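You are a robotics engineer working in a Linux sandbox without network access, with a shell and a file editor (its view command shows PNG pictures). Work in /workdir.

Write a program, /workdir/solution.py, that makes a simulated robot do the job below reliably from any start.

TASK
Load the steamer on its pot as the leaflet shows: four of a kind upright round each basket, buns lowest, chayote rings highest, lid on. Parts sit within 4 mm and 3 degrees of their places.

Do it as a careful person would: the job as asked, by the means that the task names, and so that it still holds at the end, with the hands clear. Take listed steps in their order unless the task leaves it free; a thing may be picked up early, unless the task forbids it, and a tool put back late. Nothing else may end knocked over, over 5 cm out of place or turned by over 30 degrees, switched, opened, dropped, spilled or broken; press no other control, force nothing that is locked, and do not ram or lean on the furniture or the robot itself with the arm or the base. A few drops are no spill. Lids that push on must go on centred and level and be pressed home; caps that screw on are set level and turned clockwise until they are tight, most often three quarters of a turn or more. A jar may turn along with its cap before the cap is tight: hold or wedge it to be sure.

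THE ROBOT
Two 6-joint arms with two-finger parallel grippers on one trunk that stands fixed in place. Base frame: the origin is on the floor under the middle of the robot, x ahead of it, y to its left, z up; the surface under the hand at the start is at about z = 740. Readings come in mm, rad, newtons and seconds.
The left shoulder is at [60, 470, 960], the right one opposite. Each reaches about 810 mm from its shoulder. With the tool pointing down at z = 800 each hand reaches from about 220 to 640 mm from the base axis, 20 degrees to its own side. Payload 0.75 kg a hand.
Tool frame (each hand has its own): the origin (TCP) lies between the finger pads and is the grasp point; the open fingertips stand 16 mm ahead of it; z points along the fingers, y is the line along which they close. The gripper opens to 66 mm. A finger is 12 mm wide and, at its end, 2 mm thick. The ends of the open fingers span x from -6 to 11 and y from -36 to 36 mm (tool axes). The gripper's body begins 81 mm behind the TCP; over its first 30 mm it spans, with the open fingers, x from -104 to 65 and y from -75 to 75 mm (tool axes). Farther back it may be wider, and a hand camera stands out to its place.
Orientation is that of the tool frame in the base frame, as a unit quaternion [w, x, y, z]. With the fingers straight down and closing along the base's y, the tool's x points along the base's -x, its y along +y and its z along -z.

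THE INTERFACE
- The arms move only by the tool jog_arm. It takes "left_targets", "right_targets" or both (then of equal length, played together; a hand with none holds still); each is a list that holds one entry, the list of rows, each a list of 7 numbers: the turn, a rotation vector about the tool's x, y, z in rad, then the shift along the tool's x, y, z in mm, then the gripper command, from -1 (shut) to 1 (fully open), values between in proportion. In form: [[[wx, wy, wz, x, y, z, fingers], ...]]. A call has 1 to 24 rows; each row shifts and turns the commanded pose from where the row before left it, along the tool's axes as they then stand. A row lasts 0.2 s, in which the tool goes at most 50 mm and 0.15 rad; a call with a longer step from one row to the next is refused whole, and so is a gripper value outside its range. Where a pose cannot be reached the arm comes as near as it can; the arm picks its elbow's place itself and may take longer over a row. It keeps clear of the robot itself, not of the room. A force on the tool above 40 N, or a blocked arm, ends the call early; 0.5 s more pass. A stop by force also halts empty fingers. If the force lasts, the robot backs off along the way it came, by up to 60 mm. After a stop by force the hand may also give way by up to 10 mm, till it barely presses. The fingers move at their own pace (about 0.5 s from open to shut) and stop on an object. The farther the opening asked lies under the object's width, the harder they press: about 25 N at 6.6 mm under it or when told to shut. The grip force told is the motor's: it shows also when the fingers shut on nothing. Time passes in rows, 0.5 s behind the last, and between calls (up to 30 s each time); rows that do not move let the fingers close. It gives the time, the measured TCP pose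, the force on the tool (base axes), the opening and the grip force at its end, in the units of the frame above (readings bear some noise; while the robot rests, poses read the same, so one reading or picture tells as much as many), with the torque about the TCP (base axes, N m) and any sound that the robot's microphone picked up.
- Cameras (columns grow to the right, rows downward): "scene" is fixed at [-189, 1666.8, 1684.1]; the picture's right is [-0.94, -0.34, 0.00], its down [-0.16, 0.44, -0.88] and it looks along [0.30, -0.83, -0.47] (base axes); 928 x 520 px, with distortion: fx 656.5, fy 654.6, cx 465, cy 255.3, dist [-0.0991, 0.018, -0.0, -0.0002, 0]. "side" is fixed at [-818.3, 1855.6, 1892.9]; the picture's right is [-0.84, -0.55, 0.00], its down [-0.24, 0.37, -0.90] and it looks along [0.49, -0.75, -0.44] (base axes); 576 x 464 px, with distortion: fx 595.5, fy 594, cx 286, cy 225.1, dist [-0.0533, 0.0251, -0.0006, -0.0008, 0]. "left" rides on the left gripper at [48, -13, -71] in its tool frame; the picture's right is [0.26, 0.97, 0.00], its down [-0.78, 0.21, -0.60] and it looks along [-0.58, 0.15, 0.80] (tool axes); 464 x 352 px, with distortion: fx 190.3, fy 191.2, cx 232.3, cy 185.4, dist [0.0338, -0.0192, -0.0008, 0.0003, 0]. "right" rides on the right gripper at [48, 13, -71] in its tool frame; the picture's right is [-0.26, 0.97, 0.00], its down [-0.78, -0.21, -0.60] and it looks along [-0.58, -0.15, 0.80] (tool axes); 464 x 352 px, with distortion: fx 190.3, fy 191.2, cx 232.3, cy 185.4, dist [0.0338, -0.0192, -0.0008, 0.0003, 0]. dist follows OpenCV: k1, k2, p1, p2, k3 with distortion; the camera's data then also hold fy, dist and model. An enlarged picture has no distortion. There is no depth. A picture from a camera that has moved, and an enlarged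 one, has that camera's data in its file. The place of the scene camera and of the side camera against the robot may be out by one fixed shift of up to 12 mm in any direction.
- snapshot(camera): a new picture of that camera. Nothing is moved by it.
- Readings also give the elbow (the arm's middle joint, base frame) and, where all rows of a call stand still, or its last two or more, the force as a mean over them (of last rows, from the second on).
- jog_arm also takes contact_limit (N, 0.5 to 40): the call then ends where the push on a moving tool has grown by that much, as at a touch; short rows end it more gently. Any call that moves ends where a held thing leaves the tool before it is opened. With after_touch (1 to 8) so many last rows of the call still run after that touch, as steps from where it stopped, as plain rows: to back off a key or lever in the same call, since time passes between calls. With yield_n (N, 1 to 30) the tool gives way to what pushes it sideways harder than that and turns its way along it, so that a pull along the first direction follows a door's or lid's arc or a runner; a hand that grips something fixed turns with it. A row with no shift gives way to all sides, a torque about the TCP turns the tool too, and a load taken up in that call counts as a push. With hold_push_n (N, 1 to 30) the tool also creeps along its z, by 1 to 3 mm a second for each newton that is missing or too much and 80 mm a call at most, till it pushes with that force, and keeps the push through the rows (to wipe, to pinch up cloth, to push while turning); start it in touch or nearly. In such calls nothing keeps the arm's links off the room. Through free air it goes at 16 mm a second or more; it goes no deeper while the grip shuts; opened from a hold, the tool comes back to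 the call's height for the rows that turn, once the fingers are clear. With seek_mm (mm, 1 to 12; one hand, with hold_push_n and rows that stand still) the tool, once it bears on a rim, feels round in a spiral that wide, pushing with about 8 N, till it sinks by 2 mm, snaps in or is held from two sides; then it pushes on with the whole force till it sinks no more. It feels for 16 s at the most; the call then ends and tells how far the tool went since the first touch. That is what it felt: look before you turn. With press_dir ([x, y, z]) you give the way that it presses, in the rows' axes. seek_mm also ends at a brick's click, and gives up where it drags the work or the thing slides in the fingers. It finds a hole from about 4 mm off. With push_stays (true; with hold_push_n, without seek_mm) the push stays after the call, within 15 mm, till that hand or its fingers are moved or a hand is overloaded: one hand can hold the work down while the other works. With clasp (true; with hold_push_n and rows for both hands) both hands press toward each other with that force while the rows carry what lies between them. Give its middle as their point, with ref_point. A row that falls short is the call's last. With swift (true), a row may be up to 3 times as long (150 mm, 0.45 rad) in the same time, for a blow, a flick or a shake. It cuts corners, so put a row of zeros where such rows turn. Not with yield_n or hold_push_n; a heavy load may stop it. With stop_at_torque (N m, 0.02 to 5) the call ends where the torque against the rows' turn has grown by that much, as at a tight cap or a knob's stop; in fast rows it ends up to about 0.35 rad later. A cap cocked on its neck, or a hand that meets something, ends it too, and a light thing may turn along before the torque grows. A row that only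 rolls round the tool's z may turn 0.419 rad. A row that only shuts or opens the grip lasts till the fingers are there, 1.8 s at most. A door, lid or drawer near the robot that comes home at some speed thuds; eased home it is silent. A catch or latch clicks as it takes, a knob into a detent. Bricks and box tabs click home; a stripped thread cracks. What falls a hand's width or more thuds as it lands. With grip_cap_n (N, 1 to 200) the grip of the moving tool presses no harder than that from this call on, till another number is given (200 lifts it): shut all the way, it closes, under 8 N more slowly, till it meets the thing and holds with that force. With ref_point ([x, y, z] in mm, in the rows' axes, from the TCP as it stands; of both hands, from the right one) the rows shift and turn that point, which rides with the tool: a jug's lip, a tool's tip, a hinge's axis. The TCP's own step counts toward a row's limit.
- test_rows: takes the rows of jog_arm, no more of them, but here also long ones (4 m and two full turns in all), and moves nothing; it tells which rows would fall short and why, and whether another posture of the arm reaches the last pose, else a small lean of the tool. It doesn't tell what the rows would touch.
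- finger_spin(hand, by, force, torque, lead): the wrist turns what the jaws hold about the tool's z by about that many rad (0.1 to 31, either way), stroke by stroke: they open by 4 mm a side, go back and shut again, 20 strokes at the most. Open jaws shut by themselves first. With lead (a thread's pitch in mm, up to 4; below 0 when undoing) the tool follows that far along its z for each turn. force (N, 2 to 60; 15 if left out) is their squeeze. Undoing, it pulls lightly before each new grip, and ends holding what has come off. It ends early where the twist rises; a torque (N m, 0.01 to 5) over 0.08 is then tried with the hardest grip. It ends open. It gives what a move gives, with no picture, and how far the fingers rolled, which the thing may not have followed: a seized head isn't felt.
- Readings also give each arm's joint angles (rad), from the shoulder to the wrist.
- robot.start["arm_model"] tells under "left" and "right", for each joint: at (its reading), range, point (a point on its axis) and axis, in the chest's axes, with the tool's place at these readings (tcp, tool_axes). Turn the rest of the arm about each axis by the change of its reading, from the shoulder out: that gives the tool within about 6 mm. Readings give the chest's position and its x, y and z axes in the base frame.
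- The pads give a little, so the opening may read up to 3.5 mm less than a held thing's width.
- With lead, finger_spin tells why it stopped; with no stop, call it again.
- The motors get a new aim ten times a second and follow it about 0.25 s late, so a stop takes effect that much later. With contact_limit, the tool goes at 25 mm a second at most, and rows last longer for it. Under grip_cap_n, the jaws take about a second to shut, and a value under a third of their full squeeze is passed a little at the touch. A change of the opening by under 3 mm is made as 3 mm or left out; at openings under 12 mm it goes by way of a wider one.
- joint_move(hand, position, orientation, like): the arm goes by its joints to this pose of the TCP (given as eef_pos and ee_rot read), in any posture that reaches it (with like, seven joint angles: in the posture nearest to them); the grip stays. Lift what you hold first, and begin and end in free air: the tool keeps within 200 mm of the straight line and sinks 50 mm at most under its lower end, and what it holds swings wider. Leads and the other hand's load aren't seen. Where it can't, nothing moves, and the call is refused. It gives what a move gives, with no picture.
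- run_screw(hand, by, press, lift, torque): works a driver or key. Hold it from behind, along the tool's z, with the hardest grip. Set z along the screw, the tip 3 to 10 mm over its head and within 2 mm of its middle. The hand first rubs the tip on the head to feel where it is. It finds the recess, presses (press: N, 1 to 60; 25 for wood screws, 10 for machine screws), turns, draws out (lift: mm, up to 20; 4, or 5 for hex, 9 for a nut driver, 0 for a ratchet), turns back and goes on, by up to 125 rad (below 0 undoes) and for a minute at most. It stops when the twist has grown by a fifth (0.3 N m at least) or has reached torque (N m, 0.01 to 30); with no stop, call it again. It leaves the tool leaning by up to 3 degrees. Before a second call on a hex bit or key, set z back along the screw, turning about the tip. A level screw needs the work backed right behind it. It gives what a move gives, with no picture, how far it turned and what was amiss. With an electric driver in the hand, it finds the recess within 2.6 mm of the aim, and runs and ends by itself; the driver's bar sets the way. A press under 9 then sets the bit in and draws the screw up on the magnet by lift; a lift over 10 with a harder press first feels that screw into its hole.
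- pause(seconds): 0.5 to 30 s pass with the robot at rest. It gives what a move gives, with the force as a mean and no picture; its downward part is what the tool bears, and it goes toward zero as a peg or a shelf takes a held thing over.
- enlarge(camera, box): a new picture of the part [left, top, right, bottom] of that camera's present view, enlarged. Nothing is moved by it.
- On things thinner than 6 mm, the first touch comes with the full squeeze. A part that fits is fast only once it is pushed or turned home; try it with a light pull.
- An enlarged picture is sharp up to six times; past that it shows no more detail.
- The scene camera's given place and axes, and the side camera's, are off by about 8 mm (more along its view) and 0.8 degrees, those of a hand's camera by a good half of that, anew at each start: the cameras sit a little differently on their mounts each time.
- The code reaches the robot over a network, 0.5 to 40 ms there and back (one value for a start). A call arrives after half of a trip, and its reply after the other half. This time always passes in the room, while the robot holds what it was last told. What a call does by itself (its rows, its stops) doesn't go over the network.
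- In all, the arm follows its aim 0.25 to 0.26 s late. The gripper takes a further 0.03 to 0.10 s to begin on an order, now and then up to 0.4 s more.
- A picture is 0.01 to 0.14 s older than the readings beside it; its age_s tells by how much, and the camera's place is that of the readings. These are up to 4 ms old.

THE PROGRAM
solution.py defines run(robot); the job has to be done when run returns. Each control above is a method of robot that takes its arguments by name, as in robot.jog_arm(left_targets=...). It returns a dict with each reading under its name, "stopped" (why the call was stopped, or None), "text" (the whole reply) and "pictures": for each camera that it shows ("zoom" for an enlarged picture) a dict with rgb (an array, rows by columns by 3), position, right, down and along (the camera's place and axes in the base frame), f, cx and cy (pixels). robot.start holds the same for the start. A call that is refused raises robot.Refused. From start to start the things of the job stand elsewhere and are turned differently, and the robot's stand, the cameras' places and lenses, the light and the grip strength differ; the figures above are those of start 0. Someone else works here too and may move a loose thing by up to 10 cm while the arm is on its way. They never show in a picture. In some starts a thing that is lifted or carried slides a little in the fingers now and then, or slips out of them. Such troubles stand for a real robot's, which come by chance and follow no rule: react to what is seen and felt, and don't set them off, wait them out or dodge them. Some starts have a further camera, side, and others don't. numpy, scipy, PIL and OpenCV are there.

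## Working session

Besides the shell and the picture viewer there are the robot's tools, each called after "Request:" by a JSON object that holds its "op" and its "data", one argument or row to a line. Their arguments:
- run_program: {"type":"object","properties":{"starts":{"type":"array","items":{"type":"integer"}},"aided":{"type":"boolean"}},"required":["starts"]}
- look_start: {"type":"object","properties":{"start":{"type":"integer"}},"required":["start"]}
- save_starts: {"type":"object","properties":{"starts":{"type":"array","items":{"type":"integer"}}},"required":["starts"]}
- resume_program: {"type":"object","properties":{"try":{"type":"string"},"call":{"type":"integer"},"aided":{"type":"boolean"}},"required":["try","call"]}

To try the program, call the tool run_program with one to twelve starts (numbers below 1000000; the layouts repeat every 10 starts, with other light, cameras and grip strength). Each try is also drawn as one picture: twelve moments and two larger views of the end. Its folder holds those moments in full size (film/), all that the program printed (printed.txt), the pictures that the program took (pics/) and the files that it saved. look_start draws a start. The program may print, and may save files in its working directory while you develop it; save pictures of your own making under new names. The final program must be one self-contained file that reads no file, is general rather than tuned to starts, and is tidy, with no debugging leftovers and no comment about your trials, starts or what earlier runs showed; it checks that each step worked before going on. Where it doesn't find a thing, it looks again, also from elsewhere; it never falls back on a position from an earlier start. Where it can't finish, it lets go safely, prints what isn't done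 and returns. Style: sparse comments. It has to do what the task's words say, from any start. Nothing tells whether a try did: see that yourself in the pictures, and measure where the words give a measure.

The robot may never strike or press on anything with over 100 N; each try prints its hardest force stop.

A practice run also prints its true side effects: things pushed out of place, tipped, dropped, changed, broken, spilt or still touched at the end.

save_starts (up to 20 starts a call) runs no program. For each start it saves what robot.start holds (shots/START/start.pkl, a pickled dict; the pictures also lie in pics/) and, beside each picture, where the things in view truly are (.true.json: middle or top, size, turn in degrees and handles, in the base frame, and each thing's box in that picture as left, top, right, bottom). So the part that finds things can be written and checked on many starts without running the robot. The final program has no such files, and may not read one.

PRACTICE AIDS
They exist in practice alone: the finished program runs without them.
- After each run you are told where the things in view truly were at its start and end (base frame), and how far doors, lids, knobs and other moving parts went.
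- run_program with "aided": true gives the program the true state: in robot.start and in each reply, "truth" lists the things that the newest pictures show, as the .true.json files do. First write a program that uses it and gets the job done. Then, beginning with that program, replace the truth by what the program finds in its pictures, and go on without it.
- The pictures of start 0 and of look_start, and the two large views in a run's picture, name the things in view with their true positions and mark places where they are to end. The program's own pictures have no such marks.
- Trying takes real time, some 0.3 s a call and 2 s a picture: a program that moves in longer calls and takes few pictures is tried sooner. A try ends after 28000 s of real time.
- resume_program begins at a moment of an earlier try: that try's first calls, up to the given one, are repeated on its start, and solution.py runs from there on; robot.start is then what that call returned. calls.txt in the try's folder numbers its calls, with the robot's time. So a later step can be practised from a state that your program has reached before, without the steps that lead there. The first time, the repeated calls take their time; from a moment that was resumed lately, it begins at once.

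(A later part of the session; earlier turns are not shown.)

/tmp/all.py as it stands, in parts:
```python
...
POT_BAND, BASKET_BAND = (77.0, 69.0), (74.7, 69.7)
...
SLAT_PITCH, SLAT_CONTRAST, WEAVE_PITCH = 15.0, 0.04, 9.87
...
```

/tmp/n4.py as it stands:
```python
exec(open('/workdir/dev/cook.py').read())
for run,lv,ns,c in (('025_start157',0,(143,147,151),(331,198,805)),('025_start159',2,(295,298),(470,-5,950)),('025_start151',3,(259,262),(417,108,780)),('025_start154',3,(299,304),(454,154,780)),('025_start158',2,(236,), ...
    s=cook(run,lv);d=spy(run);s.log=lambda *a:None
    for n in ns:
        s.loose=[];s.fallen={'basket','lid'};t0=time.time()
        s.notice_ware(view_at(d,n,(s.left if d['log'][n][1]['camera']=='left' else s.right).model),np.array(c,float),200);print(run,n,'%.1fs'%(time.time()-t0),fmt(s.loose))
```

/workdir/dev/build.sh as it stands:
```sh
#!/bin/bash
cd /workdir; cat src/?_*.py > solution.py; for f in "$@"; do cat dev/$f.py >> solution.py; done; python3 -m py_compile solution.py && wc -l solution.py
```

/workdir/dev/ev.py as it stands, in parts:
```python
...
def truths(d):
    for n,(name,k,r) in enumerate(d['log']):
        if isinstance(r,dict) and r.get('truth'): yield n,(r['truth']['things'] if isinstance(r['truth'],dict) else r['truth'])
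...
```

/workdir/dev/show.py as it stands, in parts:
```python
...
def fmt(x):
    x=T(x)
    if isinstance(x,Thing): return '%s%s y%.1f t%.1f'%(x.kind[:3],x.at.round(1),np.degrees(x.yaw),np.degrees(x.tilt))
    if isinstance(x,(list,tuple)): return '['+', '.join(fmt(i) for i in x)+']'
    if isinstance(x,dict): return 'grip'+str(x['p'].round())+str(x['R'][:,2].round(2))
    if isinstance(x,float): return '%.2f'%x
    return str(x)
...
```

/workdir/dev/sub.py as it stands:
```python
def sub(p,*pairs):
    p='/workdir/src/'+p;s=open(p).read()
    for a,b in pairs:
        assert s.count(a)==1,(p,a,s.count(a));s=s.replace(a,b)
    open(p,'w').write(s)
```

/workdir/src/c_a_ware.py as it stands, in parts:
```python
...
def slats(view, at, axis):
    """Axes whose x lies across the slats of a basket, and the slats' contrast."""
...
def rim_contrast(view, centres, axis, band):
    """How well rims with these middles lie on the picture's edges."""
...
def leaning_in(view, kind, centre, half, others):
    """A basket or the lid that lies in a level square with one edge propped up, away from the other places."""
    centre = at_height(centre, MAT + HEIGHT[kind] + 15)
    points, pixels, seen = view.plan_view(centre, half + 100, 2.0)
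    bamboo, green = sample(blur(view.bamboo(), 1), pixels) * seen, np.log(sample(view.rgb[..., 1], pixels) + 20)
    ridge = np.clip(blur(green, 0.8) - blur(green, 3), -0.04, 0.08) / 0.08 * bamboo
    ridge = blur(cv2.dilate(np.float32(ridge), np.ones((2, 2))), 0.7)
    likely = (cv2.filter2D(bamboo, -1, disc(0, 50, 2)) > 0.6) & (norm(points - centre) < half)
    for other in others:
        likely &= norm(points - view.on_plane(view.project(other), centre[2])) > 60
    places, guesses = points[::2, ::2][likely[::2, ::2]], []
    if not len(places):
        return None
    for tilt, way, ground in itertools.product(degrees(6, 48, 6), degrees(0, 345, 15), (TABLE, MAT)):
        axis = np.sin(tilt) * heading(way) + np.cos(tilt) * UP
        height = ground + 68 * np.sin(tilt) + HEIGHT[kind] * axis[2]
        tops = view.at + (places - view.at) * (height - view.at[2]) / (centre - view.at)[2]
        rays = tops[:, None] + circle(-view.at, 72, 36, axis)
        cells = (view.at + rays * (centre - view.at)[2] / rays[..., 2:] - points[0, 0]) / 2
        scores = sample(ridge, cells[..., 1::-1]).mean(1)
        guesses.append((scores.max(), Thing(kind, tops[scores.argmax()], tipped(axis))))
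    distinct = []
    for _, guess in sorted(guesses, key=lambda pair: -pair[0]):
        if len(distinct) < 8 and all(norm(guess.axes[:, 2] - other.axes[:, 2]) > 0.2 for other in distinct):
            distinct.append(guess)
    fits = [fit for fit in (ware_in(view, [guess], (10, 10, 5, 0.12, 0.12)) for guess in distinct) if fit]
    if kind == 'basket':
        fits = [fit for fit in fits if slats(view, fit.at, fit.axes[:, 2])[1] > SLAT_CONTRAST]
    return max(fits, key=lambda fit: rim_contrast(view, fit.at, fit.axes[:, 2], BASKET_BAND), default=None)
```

```bash
cd /workdir; cat > /tmp/e1.py <<'E'
exec(open('/workdir/dev/sub.py').read())
sub('c_a_ware.py',('''    if kind == 'basket':
        fits = [fit for fit in fits if slats(view, fit.at, fit.axes[:, 2])[1] > SLAT_CONTRAST]
    return max(fits, key=lambda fit: rim_contrast(view, fit.at, fit.axes[:, 2], BASKET_BAND), default=None)
''','''    if kind == 'lid':
        return next(iter(fits), None)
    contrasts = {fit: slats(view, fit.at, fit.axes[:, 2])[1] for fit in fits}
    return max((fit for fit in fits if contrasts[fit] > SLAT_CONTRAST), default=None,
               key=lambda fit: rim_contrast(view, fit.at, fit.axes[:, 2], BASKET_BAND) + 200 * contrasts[fit])
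'''))
E
python3 /tmp/e1.py; python3 /tmp/n4.py; sh dev/build.sh spy
```

```text
025_start157 143 5.0s [bas[317.4 212.5 825.3] y0.1 t42.4]
025_start157 147 6.3s [bas[512.8 341.8 806. ] y-69.7 t0.2, bas[317.2 212.2 825. ] y0.2 t42.4]
025_start157 151 4.6s [bas[317.4 212.2 824.9] y0.0 t42.1]
025_start159 295 5.8s [bas[453.5  21.4 960. ] y9.6 t12.9]
025_start159 298 4.8s [bas[459.4  16.7 960. ] y8.2 t5.9]
025_start151 259 2.8s []
025_start151 262 2.8s []
025_start154 299 5.6s []
025_start154 304 5.9s []
025_start158 236 5.5s [bas[418.2 409.3 806. ] y-48.5 t0.4, lid[581.7 392.2 776.5] y-5.1 t1.9]
2461 solution.py
```

Request:
{"op": "run_program", "data": {
  "starts": [160,161,162,163,164,165,166,167,168,169,146,149],
  "aided": true
}}

```text
start 160: the program ran to its end; ended at 1389 s after 785 calls; force stops 0; side effects: none; picture: runs/026_start160/film.png
truly, at the start (base frame, mm): small steamer pot middle [466.0, 77.0, 775.0], turned -11.0 degrees; small bamboo basket middle [334.0, 336.0, 778.0], turned -91.0 degrees; white bun middle [497.0, -170.0, 765.0], turned -8.0 degrees; white bun middle [281.0, -222.0, 765.0], turned 173.0 degrees; white bun middle [612.0, -219.0, 755.0], turned 43.0 degrees; white bun middle [439.0, -378.0, 765.0], turned 111.0 degrees; small bamboo basket middle [500.0, 333.0, 778.0], turned -66.0 degrees; yellow pork dumpling middle [570.0, -282.0, 766.0], turned 102.0 degrees; yellow pork dumpling middle [488.0, -292.0, 766.0], turned 87.0 degrees; yellow pork dumpling middle [351.0, -378.0, 766.0], turned 96.0 degrees; yellow pork dumpling middle [536.0, -364.0, 766.0], turned -62.0 degrees; small bamboo basket middle [336.0, 502.0, 778.0], turned -41.0 degrees; stuffed chayote ring middle [464.0, -73.0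, 763.0], turned 30.0 degrees; stuffed chayote ring middle [284.0, -98.0, 763.0], turned -69.0 degrees; stuffed chayote ring middle [343.0, -181.0, 763.0], turned -39.0 degrees; stuffed chayote ring middle [278.0, -407.0, 758.0], turned 35.0 degrees
truly, at the end (base frame, mm): small steamer pot middle [466.0, 77.0, 775.0], turned -11.0 degrees; small bamboo basket middle [465.0, 77.0, 830.0], turned -12.0 degrees; white bun middle [496.0, 96.0, 829.0], turned -164.0 degrees; white bun middle [486.0, 46.0, 829.0], turned 174.0 degrees; white bun middle [435.0, 56.0, 829.0], turned 85.0 degrees; white bun middle [446.0, 107.0, 829.0], turned 52.0 degrees; small bamboo basket middle [464.0, 77.0, 878.0], turned 168.0 degrees; yellow pork dumpling middle [446.0, 109.0, 878.0], turned 42.0 degrees; yellow pork dumpling middle [484.0, 47.0, 878.0], turned 90.0 degrees; yellow pork dumpling middle [496.0, 97.0, 878.0], turned -59.0 degrees; yellow pork dumpling middle [434.0, 56.0, 878.0], turned -27.0 degrees; small bamboo basket middle [465.0, 77.0, 926.0], turned -12.0 degrees; stuffed chayote ring middle [435.0, 56.0, 923.0], turned 96.0 degrees; stuffed chayote ring middle [496.0, 98.0, 923.0], turned 81.0 degrees; stuffed chayote ring middle [486.0, 46.0, 923.0], turned -70.0 degrees; stuffed chayote ring middle [445.0, 107.0, 923.0], turned -30.0 degrees
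T 644 the right arm was stopped in row 14 (right hand): the held thing left the tool; the comman
A chayote has slipped out of the right hand.
T 658 a chayote has been moved
The steamer is loaded.

start 161: the program ran to its end; ended at 1295 s after 722 calls; force stops 0; side effects: none; picture: runs/026_start161/film.png
truly, at the start (base frame, mm): small steamer pot middle [481.0, 23.0, 775.0], turned -91.0 degrees; small bamboo basket middle [341.0, 272.0, 778.0], turned -95.0 degrees; white bun middle [285.0, -293.0, 765.0], turned 163.0 degrees; white bun middle [329.0, -111.0, 765.0], turned -103.0 degrees; white bun middle [367.0, -305.0, 765.0], turned -165.0 degrees; white bun middle [374.0, -429.0, 765.0], turned 20.0 degrees; small bamboo basket middle [506.0, 259.0, 778.0], turned -70.0 degrees; yellow pork dumpling middle [580.0, -348.0, 766.0], turned 34.0 degrees; yellow pork dumpling middle [447.0, -401.0, 766.0], turned 78.0 degrees; yellow pork dumpling middle [566.0, -262.0, 766.0], turned -92.0 degrees; yellow pork dumpling middle [512.0, -226.0, 766.0], turned -78.0 degrees; small bamboo basket middle [354.0, 437.0, 778.0], turned -45.0 degrees; stuffed chayote ring middle [417.0, -164.0, 763.0], turned -110.0 degrees; stuffed chayote ring middle [342.0, -367.0, 763.0], turned 104.0 degrees; stuffed chayote ring middle [260.0, -379.0, 759.0], turned 135.0 degrees; stuffed chayote ring middle [558.0, -148.0, 763.0], turned 55.0 degrees
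truly, at the end (base frame, mm): small steamer pot middle [481.0, 23.0, 775.0], turned -91.0 degrees; small bamboo basket middle [482.0, 22.0, 830.0], turned 90.0 degrees; white bun middle [455.0, -4.0, 829.0], turned -127.0 degrees; white bun middle [507.0, -5.0, 829.0], turned -66.0 degrees; white bun middle [508.0, 47.0, 829.0], turned 13.0 degrees; white bun middle [455.0, 48.0, 829.0], turned -33.0 degrees; small bamboo basket middle [481.0, 22.0, 878.0], turned 90.0 degrees; yellow pork dumpling middle [455.0, 48.0, 878.0], turned -4.0 degrees; yellow pork dumpling middle [455.0, -3.0, 878.0], turned 150.0 degrees; yellow pork dumpling middle [506.0, 47.0, 878.0], turned -61.0 degrees; yellow pork dumpling middle [507.0, -4.0, 878.0], turned 66.0 degrees; small bamboo basket middle [481.0, 22.0, 926.0], turned 90.0 degrees; stuffed chayote ring middle [455.0, 48.0, 923.0], turned -113.0 degrees; stuffed chayote ring middle [507.0, 48.0, 923.0], turned -96.0 degrees; stuffed chayote ring middle [454.0, -3.0, 923.0], turned 69.0 degrees; stuffed chayote ring middle [507.0, -5.0, 923.0], turned 15.0 degrees
The steamer is loaded.

start 162: the program ran to its end; ended at 1284 s after 736 calls; force stops 0; side effects: none; picture: runs/026_start162/film.png
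truly, at the start (base frame, mm): small steamer pot middle [508.0, 93.0, 775.0], turned -107.0 degrees; small bamboo basket middle [380.0, 347.0, 778.0], turned -93.0 degrees; white bun middle [430.0, -93.0, 765.0], turned -92.0 degrees; white bun middle [331.0, -317.0, 765.0], turned 137.0 degrees; white bun middle [627.0, -210.0, 765.0], turned 148.0 degrees; white bun middle [365.0, -392.0, 759.0], turned -112.0 degrees; small bamboo basket middle [546.0, 339.0, 778.0], turned -68.0 degrees; yellow pork dumpling middle [335.0, -255.0, 766.0], turned 37.0 degrees; yellow pork dumpling middle [457.0, -365.0, 766.0], turned 83.0 degrees; yellow pork dumpling middle [431.0, -218.0, 766.0], turned 102.0 degrees; yellow pork dumpling middle [541.0, -198.0, 766.0], turned 34.0 degrees; small bamboo basket middle [347.0, 514.0, 778.0], turned 86.0 degrees; stuffed chayote ring middle [652.0, -288.0, 758.0], turned -57.0 degrees; stuffed chayote ring middle [324.0, -189.0, 763.0], turned 45.0 degrees; stuffed chayote ring middle [551.0, -336.0, 763.0], turned 97.0 degrees; stuffed chayote ring middle [483.0, -91.0, 763.0], turned 79.0 degrees
truly, at the end (base frame, mm): small steamer pot middle [508.0, 93.0, 775.0], turned -107.0 degrees; small bamboo basket middle [508.0, 93.0, 830.0], turned 74.0 degrees; white bun middle [526.0, 60.0, 829.0], turned -119.0 degrees; white bun middle [541.0, 112.0, 829.0], turned -126.0 degrees; white bun middle [476.0, 76.0, 829.0], turned 50.0 degrees; white bun middle [490.0, 125.0, 829.0], turned 118.0 degrees; small bamboo basket middle [508.0, 94.0, 878.0], turned -106.0 degrees; yellow pork dumpling middle [475.0, 76.0, 878.0], turned -8.0 degrees; yellow pork dumpling middle [491.0, 125.0, 878.0], turned 23.0 degrees; yellow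 pork dumpling middle [524.0, 62.0, 878.0], turned -153.0 degrees; yellow pork dumpling middle [540.0, 112.0, 878.0], turned -158.0 degrees; small bamboo basket middle [509.0, 94.0, 926.0], turned -106.0 degrees; stuffed chayote ring middle [492.0, 126.0, 923.0], turned 94.0 degrees; stuffed chayote ring middle [525.0, 62.0, 923.0], turned 66.0 degrees; stuffed chayote ring middle [541.0, 111.0, 923.0], turned -99.0 degrees; stuffed chayote ring middle [476.0, 76.0, 923.0], turned 117.0 degrees
T 110 a bun has been moved
T 698 the left arm was stopped in row 7 (left hand): the held thing left the tool; the commanded
A lid has slipped out of the left hand.
The steamer is loaded.

start 163: the program ran to its end; ended at 1184 s after 694 calls; force stops 0; side effects: none; picture: runs/026_start163/film.png
truly, at the start (base frame, mm): small steamer pot middle [554.0, 122.0, 775.0], turned -88.0 degrees; small bamboo basket middle [441.0, 363.0, 778.0], turned -93.0 degrees; white bun middle [430.0, -171.0, 765.0], turned 2.0 degrees; white bun middle [494.0, -362.0, 755.0], turned 121.0 degrees; white bun middle [381.0, -310.0, 765.0], turned -86.0 degrees; white bun middle [437.0, -60.0, 765.0], turned 100.0 degrees; small bamboo basket middle [607.0, 355.0, 778.0], turned -68.0 degrees; yellow pork dumpling middle [334.0, -154.0, 755.0], turned -93.0 degrees; yellow pork dumpling middle [675.0, -93.0, 766.0], turned 75.0 degrees; yellow pork dumpling middle [574.0, -257.0, 766.0], turned 137.0 degrees; yellow pork dumpling middle [397.0, -1.0, 756.0], turned -97.0 degrees; small bamboo basket middle [438.0, 597.0, 778.0], turned 177.0 degrees; stuffed chayote ring middle [511.0, -282.0, 763.0], turned -133.0 degrees; stuffed chayote ring middle [528.0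, -182.0, 763.0], turned -102.0 degrees; stuffed chayote ring middle [686.0, -199.0, 763.0], turned 76.0 degrees; stuffed chayote ring middle [644.0, -301.0, 763.0], turned 155.0 degrees
truly, at the end (base frame, mm): small steamer pot middle [554.0, 122.0, 775.0], turned -88.0 degrees; small bamboo basket middle [554.0, 122.0, 830.0], turned -88.0 degrees; white bun middle [530.0, 95.0, 829.0], turned 167.0 degrees; white bun middle [528.0, 146.0, 829.0], turned 111.0 degrees; white bun middle [580.0, 149.0, 829.0], turned -179.0 degrees; white bun middle [580.0, 97.0, 829.0], turned 116.0 degrees; small bamboo basket middle [554.0, 122.0, 878.0], turned -88.0 degrees; yellow pork dumpling middle [530.0, 95.0, 878.0], turned 80.0 degrees; yellow pork dumpling middle [528.0, 146.0, 878.0], turned 136.0 degrees; yellow pork dumpling middle [581.0, 97.0, 878.0], turned -53.0 degrees; small bamboo basket middle [554.0, 122.0, 926.0], turned -87.0 degrees; stuffed chayote ring middle [530.0, 95.0, 923.0], turned 44.0 degrees; stuffed chayote ring middle [528.0, 148.0, 923.0], turned 66.0 degrees; stuffed chayote ring middle [580.0, 149.0, 923.0], turned -64.0 degrees; woven steamer lid middle [555.0, 123.0, 970.0], turned 93.0 degrees; blue board middle [528.0, 442.0, 745.0], turned -93.0 degrees
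T 213 the right arm was stopped in row 5 (right hand): the held thing left the tool; the command
A bun has slipped out of the right hand.
The steamer is loaded.

start 164: the program ran to its end; ended at 1219 s after 692 calls; force stops 0; side effects: none; picture: runs/026_start164/film.png
truly, at the start (base frame, mm): small steamer pot middle [481.0, 135.0, 775.0], turned 76.0 degrees; small bamboo basket middle [350.0, 384.0, 778.0], turned -92.0 degrees; white bun middle [292.0, -116.0, 765.0], turned 166.0 degrees; white bun middle [281.0, -45.0, 765.0], turned -158.0 degrees; white bun middle [323.0, -175.0, 765.0], turned 37.0 degrees; white bun middle [630.0, -95.0, 753.0], turned 115.0 degrees; small bamboo basket middle [516.0, 379.0, 778.0], turned -67.0 degrees; yellow pork dumpling middle [447.0, -21.0, 766.0], turned 92.0 degrees; yellow pork dumpling middle [284.0, -251.0, 766.0], turned 152.0 degrees; yellow pork dumpling middle [497.0, -374.0, 755.0], turned -174.0 degrees; yellow pork dumpling middle [523.0, -165.0, 766.0], turned 77.0 degrees; small bamboo basket middle [355.0, 550.0, 778.0], turned -42.0 degrees; stuffed chayote ring middle [420.0, -105.0, 763.0], turned 104.0 degrees; stuffed chayote ring middle [355.0, -291.0, 763.0], turned -93.0 degrees; stuffed chayote ring middle [610.0, -216.0, 753.0], turned 74.0 degrees; stuffed chayote ring middle [425.0, -176.0, 763.0], turned 172.0 degrees
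truly, at the end (base frame, mm): small steamer pot middle [481.0, 135.0, 775.0], turned 76.0 degrees; small bamboo basket middle [480.0, 134.0, 830.0], turned 76.0 degrees; white bun middle [461.0, 165.0, 829.0], turned 23.0 degrees; white bun middle [512.0, 154.0, 829.0], turned 31.0 degrees; white bun middle [500.0, 103.0, 829.0], turned 91.0 degrees; white bun middle [450.0, 115.0, 829.0], turned -53.0 degrees; small bamboo basket middle [480.0, 134.0, 878.0], turned 76.0 degrees; yellow pork dumpling middle [500.0, 103.0, 878.0], turned 30.0 degrees; yellow pork dumpling middle [513.0, 154.0, 878.0], turned 0.0 degrees; yellow pork dumpling middle [447.0, 115.0, 878.0], turned 19.0 degrees; yellow pork dumpling middle [461.0, 166.0, 878.0], turned 16.0 degrees; small bamboo basket middle [479.0, 134.0, 926.0], turned -103.0 degrees; stuffed chayote ring middle [500.0, 104.0, 923.0], turned 119.0 degrees; stuffed chayote ring middle [461.0, 167.0, 923.0], turned -154.0 degrees; stuffed chayote ring middle [448.0, 115.0, 923.0], turned -180.0 degrees; stuffed chayote ring middle [511.0, 154.0, 923.0], turned -29.0 degrees
The steamer is loaded.

start 165: the program ran to its end; ended at 1507 s after 829 calls; force stops 0; side effects: none; picture: runs/026_start165/film.png
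truly, at the start (base frame, mm): small steamer pot middle [493.0, 39.0, 775.0], turned -173.0 degrees; small bamboo basket middle [398.0, 280.0, 778.0], turned -91.0 degrees; white bun middle [507.0, -159.0, 765.0], turned -1.0 degrees; white bun middle [326.0, -461.0, 755.0], turned -33.0 degrees; white bun middle [623.0, -200.0, 765.0], turned 142.0 degrees; white bun middle [457.0, -429.0, 765.0], turned -151.0 degrees; small bamboo basket middle [564.0, 276.0, 778.0], turned -66.0 degrees; yellow pork dumpling middle [345.0, -343.0, 766.0], turned -171.0 degrees; yellow pork dumpling middle [466.0, -371.0, 766.0], turned 128.0 degrees; yellow pork dumpling middle [332.0, -76.0, 755.0], turned -10.0 degrees; yellow pork dumpling middle [324.0, -280.0, 766.0], turned -169.0 degrees; small bamboo basket middle [402.0, 446.0, 778.0], turned -41.0 degrees; stuffed chayote ring middle [675.0, -264.0, 757.0], turned 91.0 degrees; stuffed chayote ring middle [345.0, -163.0, 763.0], turned 108.0 degrees; stuffed chayote ring middle [617.0, -424.0, 763.0], turned 95.0 degrees; stuffed chayote ring middle [585.0, -307.0, 763.0], turned -19.0 degrees
truly, at the end (base frame, mm): small steamer pot middle [493.0, 39.0, 775.0], turned -173.0 degrees; small bamboo basket middle [492.0, 39.0, 830.0], turned -173.0 degrees; white bun middle [523.0, 16.0, 829.0], turned 47.0 degrees; white bun middle [464.0, 61.0, 829.0], turned -101.0 degrees; white bun middle [515.0, 66.0, 829.0], turned 96.0 degrees; small bamboo basket middle [492.0, 39.0, 878.0], turned 7.0 degrees; yellow pork dumpling middle [515.0, 67.0, 878.0], turned 7.0 degrees; yellow pork dumpling middle [464.0, 61.0, 878.0], turned 73.0 degrees; yellow pork dumpling middle [523.0, 17.0, 878.0], turned -179.0 degrees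; yellow pork dumpling middle [469.0, 9.0, 878.0], turned -49.0 degrees; small bamboo basket middle [494.0, 39.0, 926.0], turned -173.0 degrees; stuffed chayote ring middle [471.0, 9.0, 923.0], turned 56.0 degrees; stuffed chayote ring middle [465.0, 60.0, 923.0], turned 6.0 degrees; stuffed chayote ring middle [516.0, 68.0, 923.0], turned -37.0 degrees; stuffed chayote ring middle [523.0, 17.0, 923.0], turned 106.0 degrees; woven steamer lid middle [493.0, 38.0, 970.0], turned -83.0 degrees
T 175 a bun is not where it was
T 181 a bun has been moved
T 646 the right arm was stopped in row 6 (right hand): the held thing left the tool; the command
A chayote has slipped out of the right hand.
The steamer is loaded.

start 166: the program ran to its end; ended at 1067 s after 624 calls; force stops 0; side effects: none; picture: runs/026_start166/film.png
truly, at the start (base frame, mm): small steamer pot middle [542.0, -19.0, 775.0], turned -90.0 degrees; small bamboo basket middle [387.0, 203.0, 778.0], turned -88.0 degrees; white bun middle [650.0, -438.0, 765.0], turned 86.0 degrees; white bun middle [370.0, -254.0, 765.0], turned 1.0 degrees; white bun middle [488.0, -381.0, 765.0], turned -137.0 degrees; white bun middle [543.0, -474.0, 765.0], turned 61.0 degrees; small bamboo basket middle [553.0, 208.0, 778.0], turned -63.0 degrees; yellow pork dumpling middle [332.0, -142.0, 755.0], turned 6.0 degrees; yellow pork dumpling middle [551.0, -390.0, 766.0], turned -19.0 degrees; yellow pork dumpling middle [434.0, -219.0, 766.0], turned 30.0 degrees; yellow pork dumpling middle [615.0, -529.0, 755.0], turned -5.0 degrees; small bamboo basket middle [352.0, 378.0, 778.0], turned 88.0 degrees; stuffed chayote ring middle [627.0, -356.0, 763.0], turned 58.0 degrees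; stuffed chayote ring middle [337.0, -469.0, 763.0], turned 26.0 degrees; stuffed chayote ring middle [520.0, -181.0, 763.0], turned 75.0 degrees; stuffed chayote ring middle [629.0, -214.0, 763.0], turned -159.0 degrees
truly, at the end (base frame, mm): small steamer pot middle [506.0, -37.0, 775.0], turned -92.0 degrees; small bamboo basket middle [506.0, -38.0, 830.0], turned 88.0 degrees; white bun middle [479.0, -63.0, 829.0], turned -72.0 degrees; white bun middle [533.0, -12.0, 829.0], turned -154.0 degrees; white bun middle [480.0, -10.0, 829.0], turned 142.0 degrees; white bun middle [530.0, -65.0, 829.0], turned -134.0 degrees; small bamboo basket middle [507.0, -39.0, 878.0], turned -92.0 degrees; yellow pork dumpling middle [479.0, -64.0, 878.0], turned -132.0 degrees; yellow pork dumpling middle [481.0, -10.0, 878.0], turned -146.0 degrees; yellow pork dumpling middle [533.0, -12.0, 878.0], turned 137.0 degrees; yellow pork dumpling middle [532.0, -64.0, 878.0], turned -1.0 degrees; small bamboo basket middle [507.0, -38.0, 926.0], turned -92.0 degrees; stuffed chayote ring middle [531.0, -65.0, 923.0], turned -119.0 degrees; stuffed chayote ring middle [533.0, -12.0, 923.0], turned -129.0 degrees; stuffed chayote ring middle [480.0, -63.0, 923.0], turned -34.0 degrees; stuffed chayote ring middle [480.0, -10.0, 923.0], turned -58.0 degrees
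T 530 a chayote is not where it was
T 533 a chayote has been moved
The steamer is loaded.

start 167: the program ran to its end; ended at 1316 s after 753 calls; force stops 0; side effects: none; picture: runs/026_start167/film.png
truly, at the start (base frame, mm): small steamer pot middle [389.0, 103.0, 775.0], turned -6.0 degrees; small bamboo basket middle [351.0, 358.0, 778.0], turned -94.0 degrees; white bun middle [313.0, -24.0, 765.0], turned -179.0 degrees; white bun middle [586.0, -45.0, 765.0], turned -167.0 degrees; white bun middle [375.0, -389.0, 753.0], turned -63.0 degrees; white bun middle [254.0, -181.0, 755.0], turned -139.0 degrees; small bamboo basket middle [516.0, 345.0, 778.0], turned -69.0 degrees; yellow pork dumpling middle [367.0, -173.0, 766.0], turned 28.0 degrees; yellow pork dumpling middle [420.0, -81.0, 766.0], turned 126.0 degrees; yellow pork dumpling middle [633.0, -153.0, 755.0], turned 85.0 degrees; yellow pork dumpling middle [432.0, -326.0, 766.0], turned -92.0 degrees; small bamboo basket middle [363.0, 523.0, 778.0], turned -44.0 degrees; stuffed chayote ring middle [299.0, -108.0, 763.0], turned 33.0 degrees; stuffed chayote ring middle [234.0, -344.0, 757.0], turned -94.0 degrees; stuffed chayote ring middle [462.0, -216.0, 763.0], turned -20.0 degrees; stuffed chayote ring middle [571.0, -328.0, 763.0], turned -31.0 degrees
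truly, at the end (base frame, mm): small steamer pot middle [389.0, 103.0, 775.0], turned -6.0 degrees; small bamboo basket middle [388.0, 102.0, 830.0], turned -6.0 degrees; white bun middle [413.0, 73.0, 829.0], turned 128.0 degrees; white bun middle [365.0, 131.0, 829.0], turned -72.0 degrees; white bun middle [360.0, 79.0, 829.0], turned -156.0 degrees; white bun middle [418.0, 126.0, 829.0], turned 70.0 degrees; small bamboo basket middle [388.0, 102.0, 878.0], turned 174.0 degrees; yellow pork dumpling middle [417.0, 126.0, 878.0], turned 63.0 degrees; yellow pork dumpling middle [412.0, 75.0, 878.0], turned 110.0 degrees; yellow pork dumpling middle [359.0, 79.0, 878.0], turned 169.0 degrees; yellow pork dumpling middle [365.0, 132.0, 878.0], turned 118.0 degrees; small bamboo basket middle [389.0, 102.0, 926.0], turned 174.0 degrees; stuffed chayote ring middle [412.0, 75.0, 923.0], turned 52.0 degrees; stuffed chayote ring middle [419.0, 127.0, 923.0], turned 146.0 degrees; stuffed chayote ring middle [366.0, 131.0, 923.0], turned 159.0 degrees; stuffed chayote ring middle [360.0, 80.0, 923.0], turned -106.0 degrees
T 214 a bun is not where it was
T 223 a bun is not where it was
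T 552 a chayote has been moved
The steamer is loaded.

start 168: the program ran to its end; ended at 1414 s after 781 calls; force stops 0; side effects: none; picture: runs/026_start168/film.png
truly, at the start (base frame, mm): small steamer pot middle [474.0, 22.0, 775.0], turned -3.0 degrees; small bamboo basket middle [397.0, 238.0, 778.0], turned -96.0 degrees; white bun middle [494.0, -510.0, 755.0], turned 111.0 degrees; white bun middle [405.0, -328.0, 765.0], turned 174.0 degrees; white bun middle [339.0, -359.0, 765.0], turned -155.0 degrees; white bun middle [482.0, -395.0, 765.0], turned -47.0 degrees; small bamboo basket middle [562.0, 219.0, 778.0], turned -71.0 degrees; yellow pork dumpling middle [627.0, -246.0, 766.0], turned -131.0 degrees; yellow pork dumpling middle [562.0, -346.0, 766.0], turned -10.0 degrees; yellow pork dumpling middle [546.0, -529.0, 755.0], turned 176.0 degrees; yellow pork dumpling middle [305.0, -226.0, 756.0], turned -75.0 degrees; small bamboo basket middle [415.0, 403.0, 778.0], turned -46.0 degrees; stuffed chayote ring middle [614.0, -178.0, 763.0], turned -172.0 degrees; stuffed chayote ring middle [518.0, -232.0, 763.0], turned -179.0 degrees; stuffed chayote ring middle [308.0, -419.0, 759.0], turned -160.0 degrees; stuffed chayote ring middle [323.0, -503.0, 759.0], turned -162.0 degrees
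truly, at the end (base frame, mm): small steamer pot middle [474.0, 22.0, 775.0], turned -3.0 degrees; small bamboo basket middle [473.0, 22.0, 830.0], turned 177.0 degrees; white bun middle [449.0, 49.0, 829.0], turned -16.0 degrees; white bun middle [499.0, -6.0, 829.0], turned -121.0 degrees; white bun middle [501.0, 47.0, 829.0], turned 35.0 degrees; white bun middle [446.0, -3.0, 829.0], turned -25.0 degrees; small bamboo basket middle [473.0, 22.0, 878.0], turned 177.0 degrees; yellow pork dumpling middle [445.0, -2.0, 878.0], turned 148.0 degrees; yellow pork dumpling middle [447.0, 51.0, 878.0], turned 123.0 degrees; yellow pork dumpling middle [501.0, 46.0, 878.0], turned 37.0 degrees; small bamboo basket middle [473.0, 22.0, 926.0], turned -3.0 degrees; stuffed chayote ring middle [498.0, -6.0, 923.0], turned 137.0 degrees; stuffed chayote ring middle [449.0, 50.0, 923.0], turned -42.0 degrees; stuffed chayote ring middle [501.0, 47.0, 923.0], turned 30.0 degrees; stuffed chayote ring middle [446.0, -3.0, 923.0], turned -165.0 degrees; woven steamer lid middle [473.0, 22.0, 970.0], turned -94.0 degrees
The steamer is loaded.

start 169: the program ran to its end; ended at 1053 s after 578 calls; force stops 0; side effects: none; picture: runs/026_start169/film.png
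truly, at the start (base frame, mm): small steamer pot middle [481.0, -34.0, 775.0], turned 9.0 degrees; small bamboo basket middle [381.0, 214.0, 778.0], turned -93.0 degrees; white bun middle [292.0, -443.0, 759.0], turned 94.0 degrees; white bun middle [505.0, -493.0, 765.0], turned 9.0 degrees; white bun middle [402.0, -239.0, 765.0], turned 96.0 degrees; white bun middle [402.0, -483.0, 765.0], turned 174.0 degrees; small bamboo basket middle [547.0, 206.0, 778.0], turned -68.0 degrees; yellow pork dumpling middle [638.0, -251.0, 766.0], turned -70.0 degrees; yellow pork dumpling middle [668.0, -442.0, 755.0], turned -88.0 degrees; yellow pork dumpling middle [341.0, -503.0, 756.0], turned 160.0 degrees; yellow pork dumpling middle [489.0, -411.0, 766.0], turned -168.0 degrees; small bamboo basket middle [356.0, 455.0, 775.0], turned 3.0 degrees; stuffed chayote ring middle [652.0, -312.0, 759.0], turned 108.0 degrees; stuffed chayote ring middle [553.0, -261.0, 763.0], turned -93.0 degrees; stuffed chayote ring middle [419.0, -342.0, 763.0], turned -103.0 degrees; stuffed chayote ring middle [589.0, -495.0, 763.0], turned -177.0 degrees
truly, at the end (base frame, mm): small steamer pot middle [481.0, -34.0, 775.0], turned 9.0 degrees; small bamboo basket middle [481.0, -34.0, 878.0], turned -172.0 degrees; white bun middle [510.0, -56.0, 829.0], turned -72.0 degrees; white bun middle [459.0, -66.0, 829.0], turned 62.0 degrees; white bun middle [503.0, -5.0, 829.0], turned -47.0 degrees; white bun middle [451.0, -13.0, 829.0], turned 104.0 degrees; small bamboo basket middle [481.0, -34.0, 926.0], turned 9.0 degrees; yellow pork dumpling middle [459.0, -63.0, 878.0], turned -29.0 degrees; yellow pork dumpling middle [509.0, -55.0, 878.0], turned -110.0 degrees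; yellow pork dumpling middle [451.0, -12.0, 878.0], turned 93.0 degrees; yellow pork dumpling middle [503.0, -4.0, 878.0], turned 77.0 degrees; small bamboo basket middle [481.0, -34.0, 830.0], turned -171.0 degrees; stuffed chayote ring middle [502.0, -4.0, 923.0], turned 98.0 degrees; stuffed chayote ring middle [460.0, -62.0, 923.0], turned -49.0 degrees; stuffed chayote ring middle [511.0, -55.0, 923.0], turned -62.0 degrees; woven steamer lid middle [479.0, -34.0, 970.0], turned -82.0 degrees
The steamer is loaded.

start 146: the program ran to its end; ended at 995 s after 575 calls; force stops 0; side effects: none; picture: runs/026_start146/film.png
truly, at the start (base frame, mm): small steamer pot middle [542.0, -19.0, 775.0], turned -90.0 degrees; small bamboo basket middle [387.0, 203.0, 778.0], turned -88.0 degrees; white bun middle [650.0, -438.0, 765.0], turned 86.0 degrees; white bun middle [370.0, -254.0, 765.0], turned 1.0 degrees; white bun middle [488.0, -381.0, 765.0], turned -137.0 degrees; white bun middle [543.0, -474.0, 765.0], turned 61.0 degrees; small bamboo basket middle [553.0, 208.0, 778.0], turned -63.0 degrees; yellow pork dumpling middle [332.0, -142.0, 755.0], turned 6.0 degrees; yellow pork dumpling middle [551.0, -390.0, 766.0], turned -19.0 degrees; yellow pork dumpling middle [434.0, -219.0, 766.0], turned 30.0 degrees; yellow pork dumpling middle [615.0, -529.0, 755.0], turned -5.0 degrees; small bamboo basket middle [352.0, 378.0, 778.0], turned 88.0 degrees; stuffed chayote ring middle [627.0, -356.0, 763.0], turned 58.0 degrees; stuffed chayote ring middle [337.0, -469.0, 763.0], turned 26.0 degrees; stuffed chayote ring middle [520.0, -181.0, 763.0], turned 75.0 degrees; stuffed chayote ring middle [629.0, -214.0, 763.0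], turned -159.0 degrees
truly, at the end (base frame, mm): small steamer pot middle [506.0, -39.0, 775.0], turned -92.0 degrees; small bamboo basket middle [505.0, -40.0, 830.0], turned 86.0 degrees; white bun middle [478.0, -65.0, 829.0], turned -74.0 degrees; white bun middle [481.0, -12.0, 829.0], turned 137.0 degrees; white bun middle [531.0, -67.0, 829.0], turned 40.0 degrees; small bamboo basket middle [506.0, -40.0, 878.0], turned -94.0 degrees; yellow pork dumpling middle [482.0, -11.0, 878.0], turned -152.0 degrees; yellow pork dumpling middle [533.0, -14.0, 878.0], turned 101.0 degrees; yellow pork dumpling middle [530.0, -66.0, 878.0], turned -47.0 degrees; small bamboo basket middle [506.0, -40.0, 926.0], turned -94.0 degrees; stuffed chayote ring middle [481.0, -11.0, 923.0], turned -137.0 degrees; stuffed chayote ring middle [531.0, -67.0, 923.0], turned -165.0 degrees; stuffed chayote ring middle [479.0, -64.0, 923.0], turned -36.0 degrees; stuffed chayote ring middle [533.0, -14.0, 923.0], turned -105.0 degrees; woven steamer lid middle [506.0, -39.0, 970.0], turned 87.0 degrees; black board middle [491.0, -336.0, 745.0], turned -90.0 degrees
The steamer is loaded.

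start 149: the program ran to its end; ended at 1089 s after 603 calls; force stops 0; side effects: none; picture: runs/026_start149/film.png
truly, at the start (base frame, mm): small steamer pot middle [481.0, -34.0, 775.0], turned 9.0 degrees; small bamboo basket middle [381.0, 214.0, 778.0], turned -93.0 degrees; white bun middle [292.0, -443.0, 759.0], turned 94.0 degrees; white bun middle [505.0, -493.0, 765.0], turned 9.0 degrees; white bun middle [402.0, -239.0, 765.0], turned 96.0 degrees; white bun middle [402.0, -483.0, 765.0], turned 174.0 degrees; small bamboo basket middle [547.0, 206.0, 778.0], turned -68.0 degrees; yellow pork dumpling middle [638.0, -251.0, 766.0], turned -70.0 degrees; yellow pork dumpling middle [668.0, -442.0, 755.0], turned -88.0 degrees; yellow pork dumpling middle [341.0, -503.0, 756.0], turned 160.0 degrees; yellow pork dumpling middle [489.0, -411.0, 766.0], turned -168.0 degrees; small bamboo basket middle [356.0, 455.0, 775.0], turned 3.0 degrees; stuffed chayote ring middle [652.0, -312.0, 759.0], turned 108.0 degrees; stuffed chayote ring middle [553.0, -261.0, 763.0], turned -93.0 degrees; stuffed chayote ring middle [419.0, -342.0, 763.0], turned -103.0 degrees; stuffed chayote ring middle [589.0, -495.0, 763.0], turned -177.0 degrees
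truly, at the end (base frame, mm): small steamer pot middle [481.0, -34.0, 775.0], turned 9.0 degrees; small bamboo basket middle [480.0, -35.0, 878.0], turned -171.0 degrees; white bun middle [511.0, -56.0, 829.0], turned -48.0 degrees; white bun middle [459.0, -64.0, 829.0], turned 63.0 degrees; white bun middle [503.0, -4.0, 829.0], turned -47.0 degrees; white bun middle [449.0, -14.0, 829.0], turned 104.0 degrees; small bamboo basket middle [480.0, -34.0, 926.0], turned 9.0 degrees; yellow pork dumpling middle [501.0, -6.0, 878.0], turned 28.0 degrees; yellow pork dumpling middle [510.0, -57.0, 878.0], turned 125.0 degrees; yellow pork dumpling middle [450.0, -13.0, 878.0], turned 123.0 degrees; small bamboo basket middle [479.0, -34.0, 830.0], turned -171.0 degrees; stuffed chayote ring middle [450.0, -14.0, 923.0], turned 170.0 degrees; stuffed chayote ring middle [459.0, -64.0, 923.0], turned -48.0 degrees; stuffed chayote ring middle [510.0, -56.0, 923.0], turned -63.0 degrees; woven steamer lid middle [480.0, -33.0, 970.0], turned -81.0 degrees; black board middle [476.0, -335.0, 745.0], turned -95.0 degrees
T 314 the hand did not get down to a dumpling
T 343 a chayote was taken for something else
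The steamer is loaded.
```

```bash
cd /workdir; python3 dev/ev.py '026_*' | cut -c1-230; for r in runs/026_*; do python3 dev/show.py ${r#runs/} | grep align | tail -1; done
```

```text
026_start146 B1 true [-1 -1] -2 bel [-1.  -0.4] -0.1 | B2 true [ 0 -1] -2 bel [-0.6 -0.4] -0.1 | B3 true [ 0 -1] -2 bel [-0.5 -0.3] +0.0 | B4 true ? +0 bel [-0.7  0. ] -0.6
      food 1.0 1.6 0.2 1.2 1.2 0.2 1.6 2.1 1.0 0.2 1.0 0.2
026_start149 B1 true [-2  0] +0 bel [-1.3  0.1] -0.0 | B2 true [-1 -1] +0 bel [-0.4 -0.6] +0.1 | B3 true [-1  0] +0 bel [-0.5 -0.9] -0.0 | B4 true [-19  16] -9 bel [ 0.2 -0.5] -0.0
      food 0.3 2.7 0.3 0.3 2.6 1.3 1.1 1.6 0.8 2.0 0.3 1.0
026_start160 B1 true [-1  0] -1 bel [-0.6 -0.1] -0.2 | B2 true [-2  0] -1 bel [-1.4 -0.1] -0.1 | B3 true [-1  0] -1 bel [-0.8 -0.8] +0.1 | B4 true ? +0 bel [-1.8 -1. ] +0.1
      food 1.8 1.0 0.4 0.8 1.0 1.5 1.4 2.8 0.7 0.7 0.4 0.8
026_start161 B1 true [ 1 -1] +1 bel [1.4 0.1] -0.6 | B2 true [ 0 -1] +1 bel [ 0.2 -0.2] -0.2 | B3 true [ 0 -1] +1 bel [-0.4 -0.5] +0.0 | B4 true ? +0 bel [ 0.9 -0.3] +0.0
      food 1.4 1.7 1.6 1.4 0.5 2.3 1.6 0.7 1.4 0.9 1.6 0.5
026_start162 B1 true [0 0] +1 bel [0.4 0.1] +0.1 | B2 true [0 1] +1 bel [0.2 0.4] +0.2 | B3 true [1 1] +1 bel [0.7 0.2] +0.0 | B4 true ? +0 bel [0.6 0.3] -0.3
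      food 0.7 1.7 0.9 0.8 2.2 1.8 0.8 0.5 1.7 0.7 1.4 0.8
026_start163 B1 true [0 0] +0 bel [0.1 0.3] +0.2 | B2 true [0 0] +0 bel [-0.4 -0.2] -0.4 | B3 true [0 0] +1 bel [-1.  -0.6] +0.6 | B4 true ? +0 bel [-0.6 -0.7] -0.1
      food 1.1 0.8 1.6 1.2 0.2 0.8 1.6 1.2 1.6 0.8 1.3 1.2
026_start164 B1 true [-1 -1] +0 bel [-0.6 -1. ] -0.3 | B2 true [-1 -1] +0 bel [-0.6 -1.3] +0.2 | B3 true [-2 -1] +1 bel [-1.4 -1.8] +0.1 | B4 true [-11  13] +0 bel [-1.4 -0. ] +0.1
      food 2.0 1.2 0.3 0.7 1.2 2.5 0.3 0.3 1.0 1.6 0.7 1.7
026_start165 B1 true [-1  0] +0 bel [-0.5  0.7] +0.5 | B2 true [-1  0] +0 bel [-0.6  1.1] +0.1 | B3 true [1 0] +0 bel [1.4 0.4] -0.2 | B4 true [-11  15] +1 bel [ 0.3 -0.8] +0.2
      food 0.9 0.9 2.3 0.8 1.5 1.1 1.4 0.8 1.1 1.1 0.3 2.1
026_start166 B1 true [ 0 -1] +0 bel [ 0.6 -1.3] +0.4 | B2 true [ 1 -2] +0 bel [ 1.3 -2. ] +0.1 | B3 true [ 1 -1] +0 bel [ 1.9 -1.8] +0.1 | B4 true ? +0 bel [ 2.6 -0.6] -0.1
      food 1.6 0.2 0.8 0.8 0.8 0.2 0.2 1.8 1.0 0.2 0.8 1.3
026_start167 B1 true [-1 -1] +0 bel [-1. -0.] +0.1 | B2 true [-1 -1] +0 bel [-1.3 -0.4] -0.1 | B3 true [ 0 -1] +0 bel [ 0.  -0.6] +0.3 | B4 true [-9 13] +1 bel [0.3 1.5] -0.3
      food 0.4 1.0 0.8 1.4 0.8 0.8 1.4 0.8 1.4 0.8 0.4 0.8
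026_start168 B1 true [-1  0] +0 bel [-0.2 -0. ] +0.0 | B2 true [-1  0] +0 bel [-0.8  0.2] -0.3 | B3 true [-1  0] +0 bel [-0.4 -0.2] +0.1 | B4 true ? +0 bel [-0.5 -1.4] -0.6
      food 0.6 0.6 0.6 0.6 0.9 2.7 1.7 1.7 0.6 0.6 0.6 0.9
026_start169 B1 true [0 0] +0 bel [-0. -1.] -0.0 | B2 true [0 0] -1 bel [ 0.  -0.4] -0.0 | B3 true [0 0] +0 bel [ 0.4 -0.6] +0.7 | B4 true [-19  16] -8 bel [-0.7 -1.7] -0.3
      food 1.0 0.8 2.1 1.0 0.3 0.3 1.0 2.1 0.8 1.6 2.1 0.8
427 align 0.06 [ 0.   -0.54 -0.43 -0.31 -0.67 -0.04 -0.26]
442 align -0.00 [ 0.    0.29  0.17  0.16  0.24 -0.79 -0.23]
501 align -0.06 [ 0.   -0.31 -0.5  -0.68 -0.63 -1.26 -0.82]
496 align 0.18 [ 0.   -1.36 -0.62 -0.82 -0.37  0.07  1.1   0.84]
497 align 0.07 [ 0.   -1.07 -0.03 -0.2  -0.16  0.01  0.03]
475 align 0.16 [ 0.   -1.36 -1.05 -1.21 -0.73 -0.55 -0.19]
488 align 0.01 [ 0.   -0.14 -0.14 -0.44 -0.08  0.16 -0.1 ]
568 align 0.03 [ 0.   -0.39 -0.11 -0.24 -0.18  0.5   0.13]
437 align -0.09 [ 0.   -0.43 -0.45  0.04 -0.35  0.23 -0.26]
510 align -0.02 [ 0.    0.86 -0.07 -0.04 -0.28  0.08 -0.06]
537 align -0.09 [ 0.    0.14  0.32 -0.02  0.41  0.33  0.09]
420 align -0.02 [ 0.    0.21  0.04 -0.16 -0.03 -0.61 -0.49]
```

View /workdir/runs/026_start162/film.png

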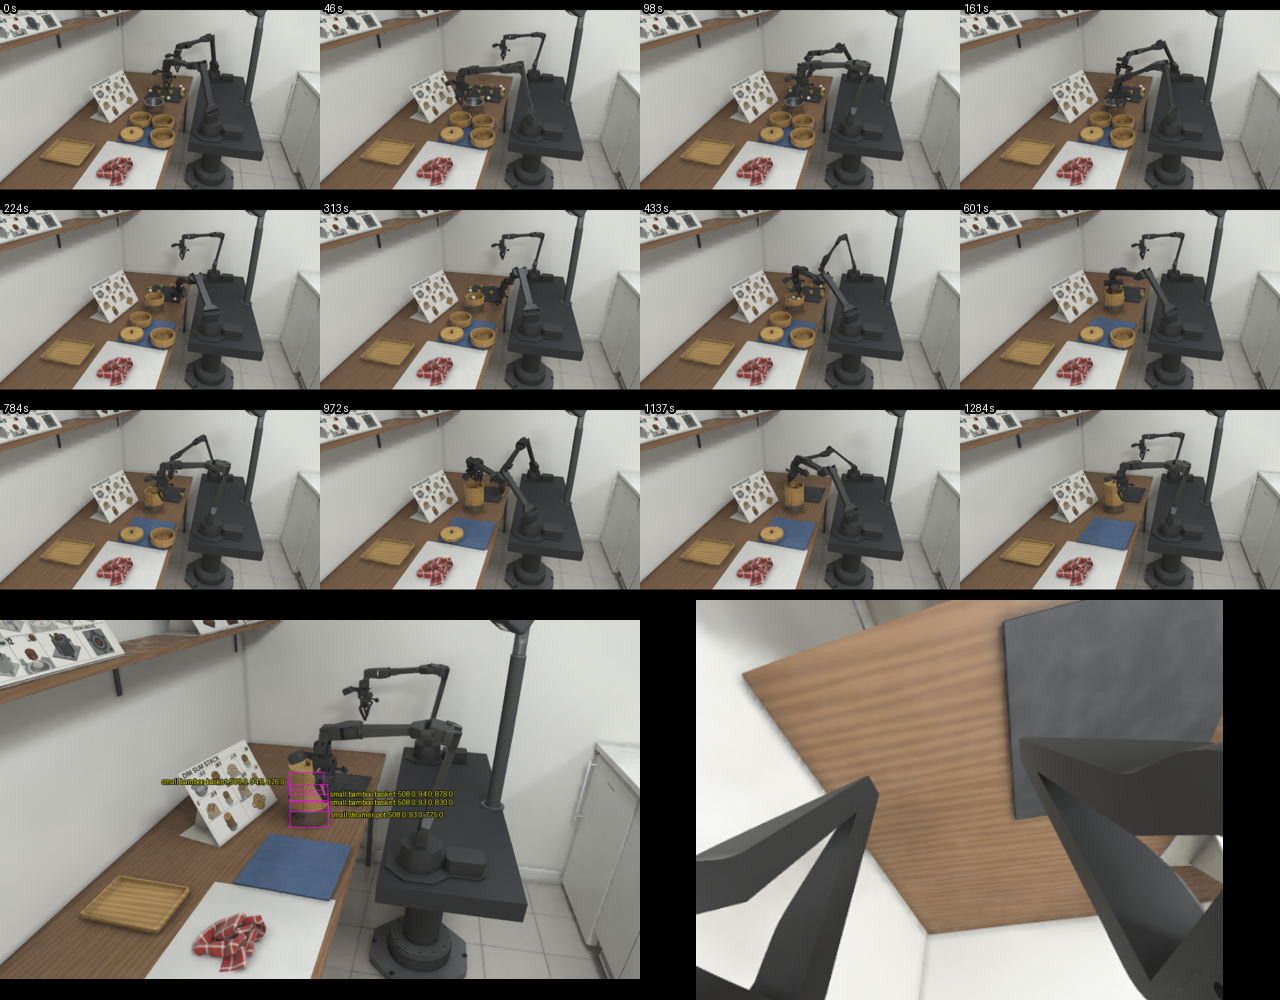

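```bash
cd /workdir; python3 - <<'E'
exec(open('/workdir/dev/ev.py').read().split("if __name__=='__main__':\n  for run")[0])
for run in ('026_start146','026_start166','024_start136','023_start126'):
    d=spy(run);last=None;print(run)
    for n,tt in truths(d):
        p=[(t['centre'][:2],t['yaw']) for t in tt if 'pot' in t['name']]
        if p and p!=last: print('  ',n,p);last=p
    for n in d['notes']:
        if n[1] in('pot','world'): print('  ',n[0],n[1],fmt(n[2]))
    w=[n for n in d['notes'] if n[1]=='watch'][0];print('  ',w[0],fmt(w[4]))
    print('  ',[(t['centre'],t['yaw']) for t in list(truths(d))[-1][1] if 'basket' in t['name']])
E
```

```text
026_start146
   0 [([542.0, -19.0], -90.0)]
   75 [([540.0, -21.0], -91.0)]
   76 [([526.0, -31.0], -92.0)]
   77 [([506.0, -39.0], -92.0)]
   70 world [pot[539.4 -30.4 810. ] y89.7 t0.0]
   70 pot pot[539.4 -30.4 810. ] y89.7 t0.0
   108 pot[503.7 -50.3 810.1] y86.6 t0.0
   [([505.0, -40.0, 830.0], 86.0), ([506.0, -40.0, 878.0], -94.0), ([506.0, -40.0, 926.0], -94.0)]
026_start166
   0 [([542.0, -19.0], -90.0)]
   74 [([540.0, -20.0], -91.0)]
   75 [([527.0, -29.0], -91.0)]
   76 [([506.0, -37.0], -92.0)]
   69 world [pot[542.  -29.3 810. ] y89.7 t0.0]
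   69 pot pot[542.  -29.3 810. ] y89.7 t0.0
   107 pot[506.1 -46.9 809.6] y86.9 t0.0
   [([506.0, -38.0, 830.0], 88.0), ([507.0, -39.0, 878.0], -92.0), ([507.0, -38.0, 926.0], -92.0)]
024_start136
   0 [([542.0, -19.0], -90.0)]
   75 [([542.0, -21.0], -92.0)]
   76 [([530.0, -30.0], -92.0)]
   77 [([508.0, -39.0], -93.0)]
   70 world [pot[543.4 -27.  810. ] y90.0 t0.0]
   70 pot pot[543.4 -27.  810. ] y90.0 t0.0
   109 pot[510.  -46.3 810.3] y86.2 t0.0
   [([507.0, -39.0, 830.0], 87.0), ([509.0, -38.0, 878.0], -93.0), ([508.0, -38.0, 926.0], -94.0)]
023_start126
   0 [([542.0, -19.0], -90.0)]
   76 [([540.0, -22.0], -92.0)]
   77 [([527.0, -32.0], -93.0)]
   78 [([506.0, -40.0], -93.0)]
   71 world [pot[539.1 -30.7 810. ] y89.6 t0.0]
   71 pot pot[539.1 -30.7 810. ] y89.6 t0.0
   111 pot[503.  -50.8 810. ] y85.9 t0.0
   [([505.0, -40.0, 830.0], 87.0), ([504.0, -39.0, 878.0], -93.0), ([504.0, -39.0, 926.0], -94.0)]
```

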